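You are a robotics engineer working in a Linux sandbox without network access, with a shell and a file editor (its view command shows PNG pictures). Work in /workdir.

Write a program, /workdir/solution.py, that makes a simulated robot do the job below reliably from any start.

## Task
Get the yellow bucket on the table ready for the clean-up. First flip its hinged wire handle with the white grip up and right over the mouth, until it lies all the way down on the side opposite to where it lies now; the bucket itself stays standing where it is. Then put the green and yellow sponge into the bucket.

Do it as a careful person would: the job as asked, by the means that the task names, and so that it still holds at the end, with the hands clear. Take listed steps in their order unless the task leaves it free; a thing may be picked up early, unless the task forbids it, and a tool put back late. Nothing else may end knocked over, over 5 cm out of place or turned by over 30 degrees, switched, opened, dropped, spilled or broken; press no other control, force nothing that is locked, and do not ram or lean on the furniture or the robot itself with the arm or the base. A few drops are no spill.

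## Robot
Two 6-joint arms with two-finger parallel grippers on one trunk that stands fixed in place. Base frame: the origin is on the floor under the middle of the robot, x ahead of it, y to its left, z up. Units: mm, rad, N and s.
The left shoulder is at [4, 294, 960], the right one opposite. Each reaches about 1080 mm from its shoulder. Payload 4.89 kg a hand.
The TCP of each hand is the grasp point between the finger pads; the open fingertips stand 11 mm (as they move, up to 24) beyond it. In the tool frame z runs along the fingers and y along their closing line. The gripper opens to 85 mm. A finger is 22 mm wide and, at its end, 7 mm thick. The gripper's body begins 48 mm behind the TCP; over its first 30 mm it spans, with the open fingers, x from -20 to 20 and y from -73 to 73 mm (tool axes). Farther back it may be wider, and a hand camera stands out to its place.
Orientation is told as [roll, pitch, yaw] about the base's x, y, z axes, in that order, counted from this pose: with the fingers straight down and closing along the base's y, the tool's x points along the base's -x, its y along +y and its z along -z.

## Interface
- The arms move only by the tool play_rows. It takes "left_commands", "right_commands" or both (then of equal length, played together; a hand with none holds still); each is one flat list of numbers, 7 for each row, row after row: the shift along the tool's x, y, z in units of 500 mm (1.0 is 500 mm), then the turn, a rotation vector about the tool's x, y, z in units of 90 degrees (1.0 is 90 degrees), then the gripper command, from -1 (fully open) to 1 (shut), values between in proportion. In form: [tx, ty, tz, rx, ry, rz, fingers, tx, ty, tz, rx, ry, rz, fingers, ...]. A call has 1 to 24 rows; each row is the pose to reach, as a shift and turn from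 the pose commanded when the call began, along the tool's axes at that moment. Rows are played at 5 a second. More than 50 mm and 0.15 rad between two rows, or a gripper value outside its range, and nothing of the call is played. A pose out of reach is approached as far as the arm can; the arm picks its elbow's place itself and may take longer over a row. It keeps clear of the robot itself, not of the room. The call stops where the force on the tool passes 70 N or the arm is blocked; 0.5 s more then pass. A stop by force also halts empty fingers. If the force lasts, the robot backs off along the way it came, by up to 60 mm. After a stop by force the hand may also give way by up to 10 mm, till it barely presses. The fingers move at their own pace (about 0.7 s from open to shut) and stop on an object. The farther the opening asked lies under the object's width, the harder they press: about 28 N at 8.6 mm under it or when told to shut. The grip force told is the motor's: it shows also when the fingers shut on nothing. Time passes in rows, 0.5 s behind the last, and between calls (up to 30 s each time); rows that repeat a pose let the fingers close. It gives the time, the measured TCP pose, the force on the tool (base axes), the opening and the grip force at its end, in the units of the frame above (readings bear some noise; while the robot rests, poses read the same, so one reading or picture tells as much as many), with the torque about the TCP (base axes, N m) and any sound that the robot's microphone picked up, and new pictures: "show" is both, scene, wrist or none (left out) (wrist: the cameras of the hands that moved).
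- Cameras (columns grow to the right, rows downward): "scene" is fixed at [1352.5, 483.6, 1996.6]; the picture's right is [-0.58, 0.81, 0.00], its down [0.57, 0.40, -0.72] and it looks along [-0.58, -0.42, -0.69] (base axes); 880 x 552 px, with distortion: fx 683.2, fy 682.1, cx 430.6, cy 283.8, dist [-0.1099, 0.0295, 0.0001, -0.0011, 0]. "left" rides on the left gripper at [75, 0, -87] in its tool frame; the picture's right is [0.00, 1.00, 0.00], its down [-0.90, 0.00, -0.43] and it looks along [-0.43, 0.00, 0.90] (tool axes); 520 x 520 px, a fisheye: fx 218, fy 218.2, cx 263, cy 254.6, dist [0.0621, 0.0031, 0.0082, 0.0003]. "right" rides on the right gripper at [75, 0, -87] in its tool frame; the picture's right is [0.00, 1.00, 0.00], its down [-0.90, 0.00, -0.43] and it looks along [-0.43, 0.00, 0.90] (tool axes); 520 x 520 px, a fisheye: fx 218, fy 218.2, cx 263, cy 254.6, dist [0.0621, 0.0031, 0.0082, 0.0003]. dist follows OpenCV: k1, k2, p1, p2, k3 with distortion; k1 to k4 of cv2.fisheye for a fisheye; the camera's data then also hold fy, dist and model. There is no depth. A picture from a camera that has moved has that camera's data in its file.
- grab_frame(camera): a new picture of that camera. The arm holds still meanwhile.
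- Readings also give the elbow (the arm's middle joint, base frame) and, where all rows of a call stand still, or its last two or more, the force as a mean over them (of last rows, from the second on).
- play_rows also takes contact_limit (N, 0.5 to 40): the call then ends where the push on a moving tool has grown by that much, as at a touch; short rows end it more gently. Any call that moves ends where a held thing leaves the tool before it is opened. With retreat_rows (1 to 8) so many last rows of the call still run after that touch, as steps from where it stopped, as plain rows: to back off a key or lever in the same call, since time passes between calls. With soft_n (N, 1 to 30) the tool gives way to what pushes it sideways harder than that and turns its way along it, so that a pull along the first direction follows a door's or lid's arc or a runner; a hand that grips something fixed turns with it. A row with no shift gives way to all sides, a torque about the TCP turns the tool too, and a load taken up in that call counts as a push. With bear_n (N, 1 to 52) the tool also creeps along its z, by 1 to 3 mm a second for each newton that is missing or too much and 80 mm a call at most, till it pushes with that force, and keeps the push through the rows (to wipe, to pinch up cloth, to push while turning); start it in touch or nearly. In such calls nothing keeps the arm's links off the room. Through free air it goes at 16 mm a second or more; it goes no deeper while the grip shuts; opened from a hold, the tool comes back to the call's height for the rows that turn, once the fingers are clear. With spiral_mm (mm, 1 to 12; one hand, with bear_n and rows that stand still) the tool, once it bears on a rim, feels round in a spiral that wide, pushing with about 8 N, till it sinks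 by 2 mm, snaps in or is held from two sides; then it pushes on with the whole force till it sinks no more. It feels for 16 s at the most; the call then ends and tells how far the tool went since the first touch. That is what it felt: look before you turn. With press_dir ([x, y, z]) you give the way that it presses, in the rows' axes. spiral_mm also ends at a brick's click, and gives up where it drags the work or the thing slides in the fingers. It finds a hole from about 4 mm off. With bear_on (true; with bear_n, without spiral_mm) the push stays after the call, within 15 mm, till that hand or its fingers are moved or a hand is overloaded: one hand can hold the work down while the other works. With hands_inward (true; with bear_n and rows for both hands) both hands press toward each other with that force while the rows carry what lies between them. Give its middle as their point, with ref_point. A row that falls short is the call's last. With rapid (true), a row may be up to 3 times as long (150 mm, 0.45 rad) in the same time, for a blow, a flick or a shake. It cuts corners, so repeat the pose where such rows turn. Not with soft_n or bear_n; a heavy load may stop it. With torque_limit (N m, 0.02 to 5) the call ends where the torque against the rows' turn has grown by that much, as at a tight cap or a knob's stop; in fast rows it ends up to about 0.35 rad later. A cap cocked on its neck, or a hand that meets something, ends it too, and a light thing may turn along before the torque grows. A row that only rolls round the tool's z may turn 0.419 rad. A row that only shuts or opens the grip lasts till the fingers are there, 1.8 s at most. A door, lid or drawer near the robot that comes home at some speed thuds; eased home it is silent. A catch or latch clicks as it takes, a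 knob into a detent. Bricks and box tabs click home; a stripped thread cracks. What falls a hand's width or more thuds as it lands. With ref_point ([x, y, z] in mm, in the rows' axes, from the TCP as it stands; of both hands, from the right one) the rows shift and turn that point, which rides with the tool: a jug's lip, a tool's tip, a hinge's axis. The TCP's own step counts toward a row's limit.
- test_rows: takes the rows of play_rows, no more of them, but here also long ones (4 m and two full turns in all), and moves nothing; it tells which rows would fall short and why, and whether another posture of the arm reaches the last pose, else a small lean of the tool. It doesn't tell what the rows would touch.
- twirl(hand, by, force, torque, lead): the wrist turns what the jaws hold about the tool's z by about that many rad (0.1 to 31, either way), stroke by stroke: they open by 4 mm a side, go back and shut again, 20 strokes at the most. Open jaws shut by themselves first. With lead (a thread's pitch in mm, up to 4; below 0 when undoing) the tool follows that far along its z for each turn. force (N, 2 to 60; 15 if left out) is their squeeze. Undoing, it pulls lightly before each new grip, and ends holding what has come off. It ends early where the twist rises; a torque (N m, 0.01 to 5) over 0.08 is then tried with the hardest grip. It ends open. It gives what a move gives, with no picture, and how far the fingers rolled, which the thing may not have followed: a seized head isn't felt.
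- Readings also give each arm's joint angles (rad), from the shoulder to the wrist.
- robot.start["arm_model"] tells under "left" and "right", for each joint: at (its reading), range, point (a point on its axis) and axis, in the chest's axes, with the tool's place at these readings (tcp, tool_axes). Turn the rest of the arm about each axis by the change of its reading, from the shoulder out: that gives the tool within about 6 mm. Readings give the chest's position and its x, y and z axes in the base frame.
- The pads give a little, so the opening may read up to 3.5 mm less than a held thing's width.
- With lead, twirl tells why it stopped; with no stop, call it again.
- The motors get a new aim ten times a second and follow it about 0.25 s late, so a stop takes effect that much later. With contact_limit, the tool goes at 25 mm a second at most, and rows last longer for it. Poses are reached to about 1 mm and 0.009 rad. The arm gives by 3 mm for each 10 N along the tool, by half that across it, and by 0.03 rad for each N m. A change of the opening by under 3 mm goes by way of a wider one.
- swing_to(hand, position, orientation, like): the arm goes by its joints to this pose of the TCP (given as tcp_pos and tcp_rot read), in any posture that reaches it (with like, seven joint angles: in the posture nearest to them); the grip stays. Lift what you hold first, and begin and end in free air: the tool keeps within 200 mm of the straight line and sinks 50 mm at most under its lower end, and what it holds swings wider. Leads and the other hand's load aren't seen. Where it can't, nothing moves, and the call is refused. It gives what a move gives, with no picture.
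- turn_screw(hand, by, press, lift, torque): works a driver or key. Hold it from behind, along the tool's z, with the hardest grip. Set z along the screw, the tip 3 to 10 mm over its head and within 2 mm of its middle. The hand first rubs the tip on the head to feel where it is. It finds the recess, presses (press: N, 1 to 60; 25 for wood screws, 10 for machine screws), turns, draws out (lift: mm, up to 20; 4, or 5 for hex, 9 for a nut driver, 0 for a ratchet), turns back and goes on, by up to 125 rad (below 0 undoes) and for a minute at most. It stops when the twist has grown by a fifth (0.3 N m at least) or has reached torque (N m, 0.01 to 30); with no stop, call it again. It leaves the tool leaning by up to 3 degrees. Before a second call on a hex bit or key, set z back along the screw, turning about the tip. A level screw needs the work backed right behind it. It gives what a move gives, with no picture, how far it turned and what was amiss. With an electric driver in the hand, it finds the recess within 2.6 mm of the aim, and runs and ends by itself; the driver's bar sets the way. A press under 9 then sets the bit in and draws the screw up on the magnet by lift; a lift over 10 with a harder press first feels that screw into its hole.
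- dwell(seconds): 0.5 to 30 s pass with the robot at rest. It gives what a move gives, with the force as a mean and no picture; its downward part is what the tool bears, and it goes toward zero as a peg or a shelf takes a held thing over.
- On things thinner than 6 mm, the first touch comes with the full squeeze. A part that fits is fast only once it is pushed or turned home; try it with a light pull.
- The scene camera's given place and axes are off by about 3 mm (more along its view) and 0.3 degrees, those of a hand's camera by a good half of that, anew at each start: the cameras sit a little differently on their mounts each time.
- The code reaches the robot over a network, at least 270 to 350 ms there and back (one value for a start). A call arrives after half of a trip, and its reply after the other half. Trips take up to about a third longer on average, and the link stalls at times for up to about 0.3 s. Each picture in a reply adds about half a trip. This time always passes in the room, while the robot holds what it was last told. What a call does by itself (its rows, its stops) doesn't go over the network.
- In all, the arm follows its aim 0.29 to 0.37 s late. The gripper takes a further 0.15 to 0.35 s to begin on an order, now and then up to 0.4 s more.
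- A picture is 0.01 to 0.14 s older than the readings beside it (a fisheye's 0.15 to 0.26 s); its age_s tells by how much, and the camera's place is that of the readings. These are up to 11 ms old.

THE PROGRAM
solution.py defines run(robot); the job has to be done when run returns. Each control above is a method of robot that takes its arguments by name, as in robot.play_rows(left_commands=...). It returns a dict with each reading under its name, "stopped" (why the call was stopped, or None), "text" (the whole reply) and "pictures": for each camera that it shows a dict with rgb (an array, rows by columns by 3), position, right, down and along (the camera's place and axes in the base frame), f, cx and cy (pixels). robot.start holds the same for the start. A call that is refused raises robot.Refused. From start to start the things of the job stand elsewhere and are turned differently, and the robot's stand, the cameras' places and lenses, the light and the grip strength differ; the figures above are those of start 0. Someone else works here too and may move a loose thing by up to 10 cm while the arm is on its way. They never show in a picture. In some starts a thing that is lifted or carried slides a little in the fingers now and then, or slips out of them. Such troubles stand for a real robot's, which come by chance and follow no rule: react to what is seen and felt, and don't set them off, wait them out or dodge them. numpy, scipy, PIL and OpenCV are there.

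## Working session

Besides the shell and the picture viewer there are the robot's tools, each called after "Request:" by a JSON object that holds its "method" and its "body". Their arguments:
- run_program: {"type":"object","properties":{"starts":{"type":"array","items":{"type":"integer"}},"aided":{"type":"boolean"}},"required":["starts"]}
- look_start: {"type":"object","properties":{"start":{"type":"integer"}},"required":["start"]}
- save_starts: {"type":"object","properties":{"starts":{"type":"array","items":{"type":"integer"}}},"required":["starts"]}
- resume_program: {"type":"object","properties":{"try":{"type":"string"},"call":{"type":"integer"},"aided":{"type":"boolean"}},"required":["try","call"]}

Start 0 reads:
clock: 0.0
left_tcp_pos: [361.8, 140.2, 1308.7]
left_tcp_rot: [0.0, 0.0, 0.0]
left_force: [0.9, 0.4, -0.4]
left_torque: [0.01, 0.01, 0.01]
left_finger_gap: 85.2
left_finger_force: 0.0
left_joint angles: [0.415, -0.15, 0.0, 1.271, 1.121, 1.571, 0.417]
left_elbow: [-0.3, 441.2, 1380.3]
right_tcp_pos: [404.2, -248.0, 1279.8]
right_tcp_rot: [0.0, 0.0, 0.0]
right_force: [-0.1, -0.3, -0.3]
right_torque: [0.0, 0.0, 0.0]
right_finger_gap: 85.3
right_finger_force: 0.1
right_joint angles: [0.106, -0.243, 0.0, 1.422, 1.18, 1.571, 0.106]
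right_elbow: [-40.0, -424.7, 1373.6]
chest position: [-0.0, -0.2, 960.0]
chest axes: [[1.0, 0.0004, 0.0], [-0.0004, 1.0, 0.0], [0.0, 0.0, 1.0]]
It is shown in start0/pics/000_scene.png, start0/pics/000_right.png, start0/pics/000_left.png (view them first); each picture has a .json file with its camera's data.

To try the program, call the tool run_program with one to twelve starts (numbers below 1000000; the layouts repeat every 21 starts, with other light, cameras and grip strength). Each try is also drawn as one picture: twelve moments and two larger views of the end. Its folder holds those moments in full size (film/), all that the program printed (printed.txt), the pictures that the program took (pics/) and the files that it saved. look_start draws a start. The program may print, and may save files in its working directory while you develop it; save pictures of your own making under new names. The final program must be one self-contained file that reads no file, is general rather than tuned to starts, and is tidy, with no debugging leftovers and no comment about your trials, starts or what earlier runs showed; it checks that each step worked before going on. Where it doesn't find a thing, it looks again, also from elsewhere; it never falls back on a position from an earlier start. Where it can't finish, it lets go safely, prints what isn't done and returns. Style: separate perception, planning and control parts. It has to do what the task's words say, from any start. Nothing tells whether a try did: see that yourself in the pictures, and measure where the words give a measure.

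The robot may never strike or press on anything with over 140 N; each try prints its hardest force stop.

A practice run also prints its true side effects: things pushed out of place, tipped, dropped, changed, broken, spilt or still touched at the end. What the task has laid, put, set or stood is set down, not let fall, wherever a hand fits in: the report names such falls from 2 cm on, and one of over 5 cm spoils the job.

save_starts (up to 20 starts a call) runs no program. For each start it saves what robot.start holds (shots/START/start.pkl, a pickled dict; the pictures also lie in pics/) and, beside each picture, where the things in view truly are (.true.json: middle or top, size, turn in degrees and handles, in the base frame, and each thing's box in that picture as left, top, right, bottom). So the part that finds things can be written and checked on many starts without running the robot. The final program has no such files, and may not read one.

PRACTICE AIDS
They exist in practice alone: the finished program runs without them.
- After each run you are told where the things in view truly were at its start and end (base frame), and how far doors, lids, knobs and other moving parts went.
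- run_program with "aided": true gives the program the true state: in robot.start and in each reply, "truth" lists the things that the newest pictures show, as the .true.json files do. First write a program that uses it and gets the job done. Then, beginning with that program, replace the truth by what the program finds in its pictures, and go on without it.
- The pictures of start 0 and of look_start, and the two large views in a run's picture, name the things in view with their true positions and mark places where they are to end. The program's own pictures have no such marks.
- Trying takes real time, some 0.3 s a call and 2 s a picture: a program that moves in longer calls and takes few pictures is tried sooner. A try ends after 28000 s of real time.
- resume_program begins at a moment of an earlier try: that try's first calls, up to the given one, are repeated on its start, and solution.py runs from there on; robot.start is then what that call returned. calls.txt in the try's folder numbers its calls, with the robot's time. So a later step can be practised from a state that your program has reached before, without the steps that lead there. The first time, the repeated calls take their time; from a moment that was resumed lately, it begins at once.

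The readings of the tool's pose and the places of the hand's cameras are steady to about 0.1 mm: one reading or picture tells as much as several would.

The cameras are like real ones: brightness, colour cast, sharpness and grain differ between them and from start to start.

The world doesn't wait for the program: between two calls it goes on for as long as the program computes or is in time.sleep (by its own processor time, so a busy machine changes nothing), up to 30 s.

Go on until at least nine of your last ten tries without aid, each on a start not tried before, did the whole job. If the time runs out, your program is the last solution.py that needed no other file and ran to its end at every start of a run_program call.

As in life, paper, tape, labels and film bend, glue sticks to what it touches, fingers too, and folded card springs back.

```bash
cd /workdir; ls -laR . | head -50; cat start0/pics/*.json; nproc; free -g; python3 -c "import cv2, scipy, numpy; print(cv2.__version__, scipy.__version__, numpy.__version__)"; pip list 2>/dev/null
```

```text
.:
total 16
drwxr-xr-x  4 agent agent 4096 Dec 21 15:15 .
drwxr-xr-x 22 root  root  4096 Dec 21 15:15 ..
drwxr-xr-x  2 agent agent 4096 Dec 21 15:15 pics
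drwxr-xr-x  3 agent agent 4096 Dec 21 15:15 start0

./pics:
total 8
drwxr-xr-x 2 agent agent 4096 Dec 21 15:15 .
drwxr-xr-x 4 agent agent 4096 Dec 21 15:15 ..

./start0:
total 12
drwxr-xr-x 3 agent agent 4096 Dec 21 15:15 .
drwxr-xr-x 4 agent agent 4096 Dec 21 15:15 ..
drwxr-xr-x 2 agent agent 4096 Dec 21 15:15 pics

./start0/pics:
total 1248
drwxr-xr-x 2 agent agent   4096 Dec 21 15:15 .
drwxr-xr-x 3 agent agent   4096 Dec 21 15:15 ..
-rw-r--r-- 1 agent agent    268 Jan  1  1970 000_left.json
-rw-r--r-- 1 agent agent 329988 Jan  1  1970 000_left.png
-rw-r--r-- 1 agent agent    267 Jan  1  1970 000_right.json
-rw-r--r-- 1 agent agent 330044 Jan  1  1970 000_right.png
-rw-r--r-- 1 agent agent    274 Jan  1  1970 000_scene.json
-rw-r--r-- 1 agent agent 593458 Jan  1  1970 000_scene.png
{"position": [286.8, 140.6, 1396.3], "right": [0.0005, 1.0, -0.0001], "down": [0.903, -0.0004, 0.4296], "along": [0.4296, -0.0003, -0.903], "f": 218.0, "cx": 263.0, "cy": 254.6, "fy": 218.2, "dist": [0.0621, 0.0031, 0.0082, 0.0003], "model": "fisheye", "age_s": 0.185}{"position": [328.2, -247.6, 1367.0], "right": [0.0009, 1.0, 0.0004], "down": [0.903, -0.001, 0.4297], "along": [0.4297, -0.0001, -0.903], "f": 218.0, "cx": 263.0, "cy": 254.6, "fy": 218.2, "dist": [0.0621, 0.0031, 0.0082, 0.0003], "model": "fisheye", "age_s": 0.204}{"position": [1352.5, 483.6, 1996.6], "right": [-0.5819, 0.8133, 0.0], "down": [0.5653, 0.4045, -0.719], "along": [-0.5847, -0.4184, -0.695], "f": 683.2, "cx": 430.6, "cy": 283.8, "fy": 682.1, "dist": [-0.1099, 0.0295, 0.0001, -0.0011, 0], "model": "radial", "age_s": 0.102}2
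               total        used        free      shared  buff/cache   available
Mem:               3           0           3           0           0           3
Swap:              0           0           0
4.12.0 1.16.1 2.3.5
```

View /workdir/start0/pics/000_scene.png

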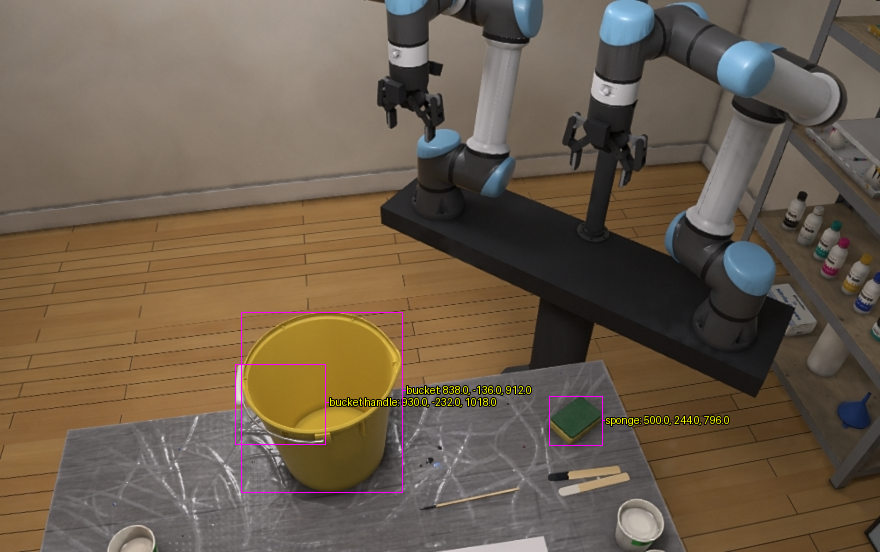

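View /workdir/start0/pics/000_right.png

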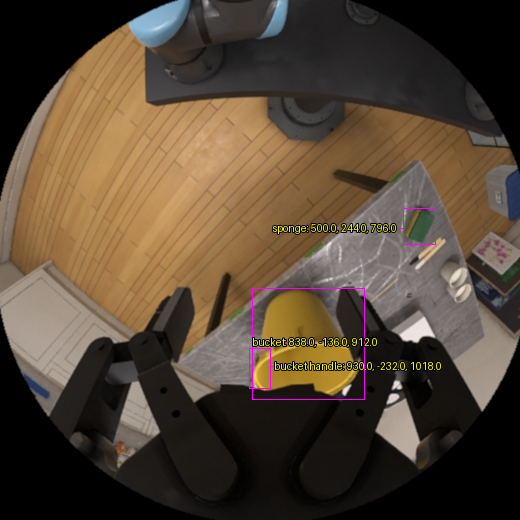

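View /workdir/start0/pics/000_left.png

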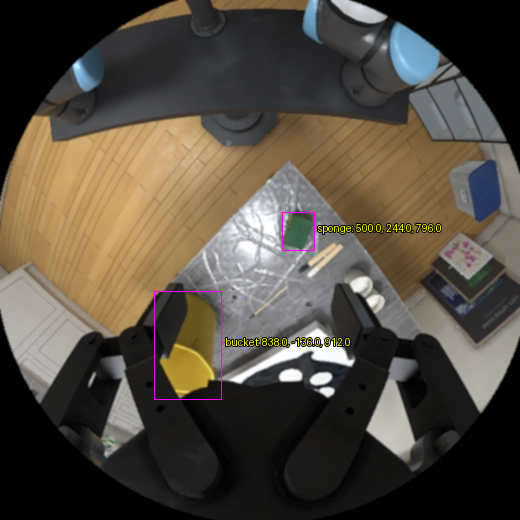

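Request:
{"method": "save_starts", "body": {"starts": [0,1,2,3,4,5,6,7,8,9,10,11,12,13,14,15,16,17,18,19]}}

```text
shots/0: start.pkl, pics/000_scene.true.json, pics/000_right.true.json, pics/000_left.true.json
shots/1: start.pkl, pics/000_scene.true.json, pics/000_right.true.json, pics/000_left.true.json
shots/2: start.pkl, pics/000_scene.true.json, pics/000_right.true.json, pics/000_left.true.json
shots/3: start.pkl, pics/000_scene.true.json, pics/000_right.true.json, pics/000_left.true.json
shots/4: start.pkl, pics/000_scene.true.json, pics/000_right.true.json, pics/000_left.true.json
shots/5: start.pkl, pics/000_scene.true.json, pics/000_right.true.json, pics/000_left.true.json
shots/6: start.pkl, pics/000_scene.true.json, pics/000_right.true.json, pics/000_left.true.json
shots/7: start.pkl, pics/000_scene.true.json, pics/000_right.true.json, pics/000_left.true.json
shots/8: start.pkl, pics/000_scene.true.json, pics/000_right.true.json, pics/000_left.true.json
shots/9: start.pkl, pics/000_scene.true.json, pics/000_right.true.json, pics/000_left.true.json
shots/10: start.pkl, pics/000_scene.true.json, pics/000_right.true.json, pics/000_left.true.json
shots/11: start.pkl, pics/000_scene.true.json, pics/000_right.true.json, pics/000_left.true.json
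shots/12: start.pkl, pics/000_scene.true.json, pics/000_right.true.json, pics/000_left.true.json
shots/13: start.pkl, pics/000_scene.true.json, pics/000_right.true.json, pics/000_left.true.json
shots/14: start.pkl, pics/000_scene.true.json, pics/000_right.true.json, pics/000_left.true.json
shots/15: start.pkl, pics/000_scene.true.json, pics/000_right.true.json, pics/000_left.true.json
shots/16: start.pkl, pics/000_scene.true.json, pics/000_right.true.json, pics/000_left.true.json
shots/17: start.pkl, pics/000_scene.true.json, pics/000_right.true.json, pics/000_left.true.json
shots/18: start.pkl, pics/000_scene.true.json, pics/000_right.true.json, pics/000_left.true.json
shots/19: start.pkl, pics/000_scene.true.json, pics/000_right.true.json, pics/000_left.true.json
```

```bash
cd /workdir; ls -R shots | head -30; ls pics | head; cat shots/0/*.true.json shots/0/pics/*.true.json
```

```text
shots:
0
1
10
11
12
13
14
15
16
17
18
19
2
3
4
5
6
7
8
9

shots/0:
pics
start.pkl

shots/0/pics:
000_left.json
000_left.png
000_left.true.json
{"time_s": 0.0, "things": [{"name": "bucket handle", "centre": [930.0, -232.0, 1018.0], "handles": [[939.0, -241.0, 1017.0]], "moves": "turns", "axis": [0.72, 0.69, 0.0], "pivot": [838.0, -136.0, 1025.0], "now": 93.0, "shut_open": [93.0, -93.0]}, {"name": "sponge", "centre": [500.0, 244.0, 796.0], "corners": [[551.0, 260.0, 797.0], [465.0, 285.0, 783.0], [448.0, 228.0, 797.0], [534.0, 203.0, 809.0]], "top_z": 812.0, "box": [282, 212, 314, 250]}, {"name": "bucket", "centre": [838.0, -136.0, 912.0], "size": [280.0, 276.0, 265.0], "yaw": 44.0, "tilt": 0, "foot_top_z": [780.0, 1045.0], "box": [154, 291, 221, 399]}]}{"time_s": 0.0, "things": [{"name": "bucket handle", "centre": [930.0, -232.0, 1018.0], "handles": [[939.0, -241.0, 1017.0]], "moves":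 "turns", "axis": [0.72, 0.69, 0.0], "pivot": [838.0, -136.0, 1025.0], "now": 93.0, "shut_open": [93.0, -93.0], "box": [249, 348, 270, 388]}, {"name": "sponge", "centre": [500.0, 244.0, 796.0], "corners": [[551.0, 260.0, 797.0], [465.0, 285.0, 783.0], [448.0, 228.0, 797.0], [534.0, 203.0, 809.0]], "top_z": 812.0, "box": [403, 208, 435, 244]}, {"name": "bucket", "centre": [838.0, -136.0, 912.0], "size": [280.0, 276.0, 265.0], "yaw": 44.0, "tilt": 0, "foot_top_z": [780.0, 1045.0], "box": [252, 288, 364, 399]}]}{"time_s": 0.0, "things": [{"name": "bucket handle", "centre": [930.0, -232.0, 1018.0], "handles": [[939.0, -241.0, 1017.0]], "moves": "turns", "axis": [0.72, 0.69, 0.0], "pivot": [838.0, -136.0, 1025.0], "now": 93.0, "shut_open": [93.0, -93.0], "box": [235, 364, 325, 444]}, {"name": "sponge", "centre": [500.0, 244.0, 796.0], "corners": [[551.0, 260.0, 797.0], [465.0, 285.0, 783.0], [448.0, 228.0, 797.0], [534.0, 203.0, 809.0]], "top_z": 812.0, "box": [549, 396, 602, 445]}, {"name": "bucket", "centre": [838.0, -136.0, 912.0], "size": [280.0, 276.0, 265.0], "yaw": 44.0, "tilt": 0, "foot_top_z": [780.0, 1045.0], "box": [241, 312, 402, 492]}]}cat: 'shots/0/*.true.json': No such file or directory
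```

Request:
{"method": "save_starts", "body": {"starts": [20]}}

```text
shots/20: start.pkl, pics/000_scene.true.json, pics/000_right.true.json, pics/000_left.true.json
```

```bash
cd /workdir; cat > /tmp/a.py <<'E'
import json,pickle,numpy as np
from PIL import Image
for s in range(21):
    t=json.load(open(f'shots/{s}/pics/000_scene.true.json'))['things']
    d={x['name']:x for x in t}
    h=d.get('bucket handle'); b=d.get('bucket'); sp=d.get('sponge')
    st=pickle.load(open(f'shots/{s}/start.pkl','rb'))
    print(s,[x['name'] for x in t if x['name'] not in('bucket handle','bucket','sponge')],'B',b['centre'],b['size'],b['foot_top_z'],b['yaw'],'| H',h['handles'],h['axis'],h['pivot'],h['now'],h['shut_open'])
    dd=np.array(h['handles'][0])-h['pivot']
    c=np.array(sp['corners'])
    print('      R',np.linalg.norm(dd).round(),'dir',np.degrees(np.arctan2(dd[1],dd[0])).round(),'S',sp['centre'],sp['top_z'],np.linalg.norm(c[1]-c[0]).round(),np.linalg.norm(c[2]-c[1]).round(),'cam',st['pictures']['scene']['position'],st['pictures']['scene']['f'],st['pictures']['scene']['rgb'].shape, st['chest position'] if 'chest position' in st else '')
st=pickle.load(open(f'shots/0/start.pkl','rb'))
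for k,v in st.items():
    if k!='pictures': print(k,':',v)
print({k:v for k,v in st['pictures']['left'].items() if k!='rgb'})
for g in range(0,21,6):
    ims=[Image.open(f'shots/{s}/pics/000_scene.png') for s in range(g,min(g+6,21))]
    W=Image.new('RGB',(880*2,552*3))
    for i,im in enumerate(ims): W.paste(im,(880*(i%2),552*(i//2)))
    W.save(f'/tmp/m{g}.png')
E
python3 /tmp/a.py
```

```text
0 [] B [838.0, -136.0, 912.0] [280.0, 276.0, 265.0] [780.0, 1045.0] 44.0 | H [[939.0, -241.0, 1017.0]] [0.72, 0.69, 0.0] [838.0, -136.0, 1025.0] 93.0 [93.0, -93.0]
      R 146.0 dir -46.0 S [500.0, 244.0, 796.0] 812.0 91.0 61.0 cam [1352.5  483.6 1996.6] 683.2 (552, 880, 3) [-0.0, -0.2, 960.0]
1 [] B [902.0, -121.0, 912.0] [280.0, 276.0, 265.0] [780.0, 1045.0] 148.0 | H [[979.0, 2.0, 1017.0]] [-0.85, 0.53, 0.0] [902.0, -121.0, 1025.0] 93.0 [93.0, -93.0]
      R 145.0 dir 58.0 S [667.0, 148.0, 796.0] 812.0 62.0 89.0 cam [1202.5   32.5 1847.7] 464.1 (552, 880, 3) [-0.0, -0.0, 960.1]
2 [] B [876.0, -128.0, 912.0] [280.0, 276.0, 265.0] [780.0, 1045.0] 166.0 | H [[913.0, 13.0, 1017.0]] [-0.97, 0.25, 0.0] [876.0, -128.0, 1025.0] 93.0 [93.0, -93.0]
      R 146.0 dir 75.0 S [396.0, 277.0, 796.0] 812.0 94.0 65.0 cam [1094.3  351.5 1941.1] 607.2 (552, 880, 3) [-0.1, 0.1, 960.1]
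3 [] B [864.0, -68.0, 912.0] [280.0, 276.0, 265.0] [780.0, 1045.0] 141.0 | H [[955.0, 46.0, 1017.0]] [-0.78, 0.63, 0.0] [864.0, -68.0, 1025.0] 93.0 [93.0, -93.0]
      R 146.0 dir 51.0 S [530.0, 105.0, 796.0] 812.0 90.0 60.0 cam [ 619.  -670.8 1760.5] 683.2 (552, 880, 3) [-0.1, 0.0, 960.1]
4 [] B [839.0, -56.0, 912.0] [280.0, 276.0, 265.0] [780.0, 1045.0] -30.0 | H [[766.0, -183.0, 1017.0]] [0.87, -0.5, 0.0] [839.0, -56.0, 1025.0] 93.0 [93.0, -93.0]
      R 147.0 dir -120.0 S [560.0, 317.0, 796.0] 812.0 90.0 66.0 cam [ 953.8 -603.5 1714.3] 644.6 (552, 880, 3) [-0.0, -0.1, 959.8]
5 [] B [809.0, -143.0, 912.0] [280.0, 276.0, 265.0] [780.0, 1045.0] 157.0 | H [[867.0, -9.0, 1017.0]] [-0.92, 0.4, 0.0] [809.0, -143.0, 1025.0] 93.0 [93.0, -93.0]
      R 146.0 dir 67.0 S [561.0, 192.0, 796.0] 812.0 60.0 91.0 cam [ 966.8 -483.4 1843.9] 536.0 (552, 880, 3) [-0.1, 0.1, 959.9]
6 [] B [711.0, -68.0, 912.0] [280.0, 276.0, 265.0] [780.0, 1045.0] -30.0 | H [[639.0, -194.0, 1017.0]] [0.87, -0.5, 0.0] [711.0, -68.0, 1025.0] 93.0 [93.0, -93.0]
      R 145.0 dir -120.0 S [445.0, 166.0, 796.0] 812.0 91.0 62.0 cam [ 877.6  445.8 1794. ] 665.0 (552, 880, 3) [0.1, 0.1, 960.0]
7 [] B [904.0, -273.0, 912.0] [280.0, 276.0, 265.0] [780.0, 1045.0] 47.0 | H [[1011.0, -371.0, 1017.0]] [0.68, 0.74, 0.0] [904.0, -273.0, 1025.0] 93.0 [93.0, -93.0]
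      R 145.0 dir -42.0 S [646.0, -31.0, 796.0] 812.0 60.0 94.0 cam [1361.1  135.8 1566.1] 544.9 (552, 880, 3) [0.0, -0.1, 960.1]
8 [] B [860.0, -193.0, 912.0] [280.0, 276.0, 265.0] [780.0, 1045.0] 163.0 | H [[902.0, -54.0, 1017.0]] [-0.96, 0.29, 0.0] [860.0, -193.0, 1025.0] 93.0 [93.0, -93.0]
      R 145.0 dir 73.0 S [471.0, 190.0, 796.0] 812.0 62.0 89.0 cam [1291.   432.9 1619.8] 664.7 (552, 880, 3) [0.0, 0.1, 960.0]
9 [] B [931.0, -134.0, 912.0] [280.0, 276.0, 265.0] [780.0, 1045.0] 131.0 | H [[1041.0, -37.0, 1017.0]] [-0.66, 0.75, 0.0] [931.0, -134.0, 1025.0] 93.0 [93.0, -93.0]
      R 147.0 dir 41.0 S [578.0, 87.0, 796.0] 812.0 65.0 90.0 cam [ 857.7 -641.2 1823.3] 683.2 (552, 880, 3) [0.3, 0.1, 960.1]
10 [] B [893.0, -113.0, 912.0] [280.0, 276.0, 265.0] [780.0, 1045.0] 127.0 | H [[1009.0, -25.0, 1017.0]] [-0.6, 0.8, 0.0] [893.0, -113.0, 1025.0] 93.0 [93.0, -93.0]
      R 146.0 dir 37.0 S [590.0, 24.0, 796.0] 812.0 60.0 91.0 cam [ 915.6 -653.8 1762.7] 683.2 (552, 880, 3) [0.1, 0.0, 960.0]
11 [] B [991.0, -157.0, 912.0] [280.0, 276.0, 265.0] [780.0, 1045.0] 9.0 | H [[1014.0, -301.0, 1017.0]] [0.99, 0.16, 0.0] [991.0, -157.0, 1025.0] 93.0 [93.0, -93.0]
      R 146.0 dir -81.0 S [653.0, 227.0, 796.0] 812.0 62.0 91.0 cam [ 901.  -801.2 1776.8] 635.7 (552, 880, 3) [-0.1, -0.0, 960.1]
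12 [] B [752.0, 37.0, 912.0] [280.0, 276.0, 265.0] [780.0, 1045.0] -134.0 | H [[648.0, 139.0, 1017.0]] [-0.7, -0.72, 0.0] [752.0, 37.0, 1025.0] 93.0 [93.0, -93.0]
      R 146.0 dir 136.0 S [515.0, 200.0, 796.0] 812.0 89.0 61.0 cam [ 926.8 -301.4 1768.7] 581.2 (552, 880, 3) [-0.0, 0.0, 960.0]
13 [] B [845.0, -135.0, 912.0] [280.0, 276.0, 265.0] [780.0, 1045.0] -174.0 | H [[829.0, 10.0, 1017.0]] [-0.99, -0.11, 0.0] [845.0, -135.0, 1025.0] 93.0 [93.0, -93.0]
      R 146.0 dir 96.0 S [629.0, 213.0, 796.0] 812.0 90.0 65.0 cam [1235.8 -258.5 1806.8] 445.7 (552, 880, 3) [0.1, -0.1, 959.8]
14 [] B [938.0, -221.0, 912.0] [280.0, 276.0, 265.0] [780.0, 1045.0] -45.0 | H [[835.0, -325.0, 1017.0]] [0.71, -0.71, 0.0] [938.0, -221.0, 1025.0] 93.0 [93.0, -93.0]
      R 147.0 dir -135.0 S [552.0, 173.0, 796.0] 812.0 59.0 91.0 cam [1060.9  533.2 1723.4] 616.2 (552, 880, 3) [0.0, -0.1, 960.0]
15 [] B [1025.0, -240.0, 912.0] [280.0, 276.0, 265.0] [780.0, 1045.0] 34.0 | H [[1107.0, -360.0, 1017.0]] [0.83, 0.56, 0.0] [1025.0, -240.0, 1025.0] 93.0 [93.0, -93.0]
      R 146.0 dir -56.0 S [448.0, 104.0, 796.0] 812.0 90.0 60.0 cam [1041.9  604.8 1794.1] 599.2 (552, 880, 3) [-0.0, -0.1, 959.9]
16 [] B [910.0, -113.0, 912.0] [280.0, 276.0, 265.0] [780.0, 1045.0] -34.0 | H [[829.0, -235.0, 1017.0]] [0.83, -0.55, 0.0] [910.0, -113.0, 1025.0] 93.0 [93.0, -93.0]
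      R 147.0 dir -124.0 S [716.0, 105.0, 796.0] 812.0 91.0 62.0 cam [ 682.9 -771.7 1697.4] 675.3 (552, 880, 3) [-0.1, 0.2, 960.0]
17 [] B [850.0, 28.0, 912.0] [280.0, 276.0, 265.0] [780.0, 1045.0] -42.0 | H [[753.0, -81.0, 1017.0]] [0.75, -0.66, 0.0] [850.0, 28.0, 1025.0] 93.0 [93.0, -93.0]
      R 146.0 dir -132.0 S [426.0, 433.0, 796.0] 812.0 90.0 60.0 cam [1303.2    7.9 1713.3] 483.5 (552, 880, 3) [-0.2, -0.1, 960.0]
18 [] B [909.0, -33.0, 912.0] [280.0, 276.0, 265.0] [780.0, 1045.0] 49.0 | H [[1018.0, -129.0, 1017.0]] [0.66, 0.75, 0.0] [909.0, -33.0, 1025.0] 93.0 [93.0, -93.0]
      R 145.0 dir -41.0 S [660.0, 111.0, 796.0] 812.0 89.0 59.0 cam [  687.9 -1123.7  1723.9] 683.2 (552, 880, 3) [0.0, 0.2, 960.0]
19 [] B [829.0, -33.0, 912.0] [280.0, 276.0, 265.0] [780.0, 1045.0] -116.0 | H [[698.0, 31.0, 1017.0]] [-0.43, -0.9, 0.0] [829.0, -33.0, 1025.0] 93.0 [93.0, -93.0]
      R 146.0 dir 154.0 S [341.0, 241.0, 796.0] 812.0 91.0 62.0 cam [ 593.2  815.2 1750. ] 615.4 (552, 880, 3) [0.1, -0.1, 959.9]
20 [] B [905.0, -96.0, 912.0] [280.0, 276.0, 265.0] [780.0, 1045.0] -109.0 | H [[767.0, -48.0, 1017.0]] [-0.33, -0.95, 0.0] [905.0, -96.0, 1025.0] 93.0 [93.0, -93.0]
      R 146.0 dir 161.0 S [605.0, 175.0, 796.0] 812.0 91.0 61.0 cam [1431.9   29.7 2166.3] 580.6 (552, 880, 3) [0.1, 0.0, 960.0]
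stopped : None
text : clock: 0.0
left_tcp_pos: [361.8, 140.2, 1308.7]
left_tcp_rot: [0.0, 0.0, 0.0]
left_force: [0.9, 0.4, -0.4]
left_torque: [0.01, 0.01, 0.01]
left_finger_gap: 85.2
left_finger_force: 0.0
left_joint angles: [0.415, -0.15, 0.0, 1.271, 1.121, 1.571, 0.417]
left_elbow: [-0.3, 441.2, 1380.3]
right_tcp_pos: [404.2, -248.0, 1279.8]
right_tcp_rot: [0.0, 0.0, 0.0]
right_force: [-0.1, -0.3, -0.3]
right_torque: [0.0, 0.0, 0.0]
right_finger_gap: 85.3
right_finger_force: 0.1
right_joint angles: [0.106, -0.243, 0.0, 1.422, 1.18, 1.571, 0.106]
right_elbow: [-40.0, -424.7, 1373.6]
chest position: [-0.0, -0.2, 960.0]
chest axes: [[1.0, 0.0004, 0.0], [-0.0004, 1.0, 0.0], [0.0, 0.0, 1.0]]
clock : 0.0
left_tcp_pos : [361.8, 140.2, 1308.7]
left_tcp_rot : [0.0, 0.0, 0.0]
left_force : [0.9, 0.4, -0.4]
left_torque : [0.01, 0.01, 0.01]
left_finger_gap : 85.2
left_finger_force : 0.0
left_joint angles : [0.415, -0.15, 0.0, 1.271, 1.121, 1.571, 0.417]
left_elbow : [-0.3, 441.2, 1380.3]
right_tcp_pos : [404.2, -248.0, 1279.8]
right_tcp_rot : [0.0, 0.0, 0.0]
right_force : [-0.1, -0.3, -0.3]
right_torque : [0.0, 0.0, 0.0]
right_finger_gap : 85.3
right_finger_force : 0.1
right_joint angles : [0.106, -0.243, 0.0, 1.422, 1.18, 1.571, 0.106]
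right_elbow : [-40.0, -424.7, 1373.6]
chest position : [-0.0, -0.2, 960.0]
chest axes : [[1.0, 0.0004, 0.0], [-0.0004, 1.0, 0.0], [0.0, 0.0, 1.0]]
arm_model : {'left': {'at': [0.41626, -0.1501, 0.0, 1.27025, 1.12033, 1.5708, 0.41661], 'range': [[-2.96706, 2.96706], [-1.65806, 1.95477], [0.0, 0.0], [0.03491, 2.86234], [-1.15192, 4.76475], [-2.96706, 2.96706], [-3.05433, 3.05433]], 'point': [[60.0, 420.0, 0.0], [4.2, 293.8, 0.0], [4.2, 293.8, 0.0], [-0.9, 439.3, 420.2], [321.8, 296.6, 591.0], [270.5, 180.5, 591.0], [361.9, 140.0, 491.0]], 'axis': [[0.0, 0.0, -1.0], [0.4043, 0.9146, 0.0], [0.0, 0.0, 0.0], [0.4043, 0.9146, 0.0], [-0.4043, -0.9146, 0.0], [0.9146, -0.4043, 0.0001], [0.0, 0.0001, 1.0]], 'slides': [False, False, False, False, False, False, False], 'tcp': [361.9, 140.0, 348.9], 'tool_axes': [[-1.0, -0.0004, 0.0], [-0.0004, 1.0, -0.0001], [0.0, -0.0001, -1.0]]}, 'right': {'at': [0.10734, -0.2426, 0.0, 1.42262, 1.18019, 1.5708, 0.10681], 'range': [[-2.96706, 2.96706], [-1.65806, 1.95477], [0.0, 0.0], [0.03491, 2.86234], [-1.15192, 4.76475], [-2.96706, 2.96706], [-3.05433, 3.05433]], 'point': [[60.0, -420.0, 0.0], [45.2, -282.8, 0.0], [45.2, -282.8, 0.0], [-42.3, -424.0, 412.5], [318.1, -385.2, 561.9], [304.5, -258.9, 561.9], [403.9, -248.2, 461.9]], 'axis': [[0.0, 0.0, 1.0], [-0.1071, 0.9942, 0.0], [0.0, 0.0, 0.0], [-0.1071, 0.9942, 0.0], [0.1071, -0.9942, 0.0], [-0.9943, -0.1071, -0.0003], [0.0003, 0.0001, -1.0]], 'slides': [False, False, False, False, False, False, False], 'tcp': [404.0, -248.2, 319.9], 'tool_axes': [[-1.0, -0.0004, -0.0003], [-0.0004, 1.0, 0.0001], [0.0003, 0.0001, -1.0]]}}
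{'position': array([ 286.8,  140.6, 1396.3]), 'right': array([ 5.e-04,  1.e+00, -1.e-04]), 'down': array([ 9.030e-01, -4.000e-04,  4.296e-01]), 'along': array([ 4.296e-01, -3.000e-04, -9.030e-01]), 'f': 218.0, 'cx': 263.0, 'cy': 254.6, 'fy': 218.2, 'dist': array([0.0621, 0.0031, 0.0082, 0.0003]), 'model': 'fisheye', 'age_s': 0.185}
```

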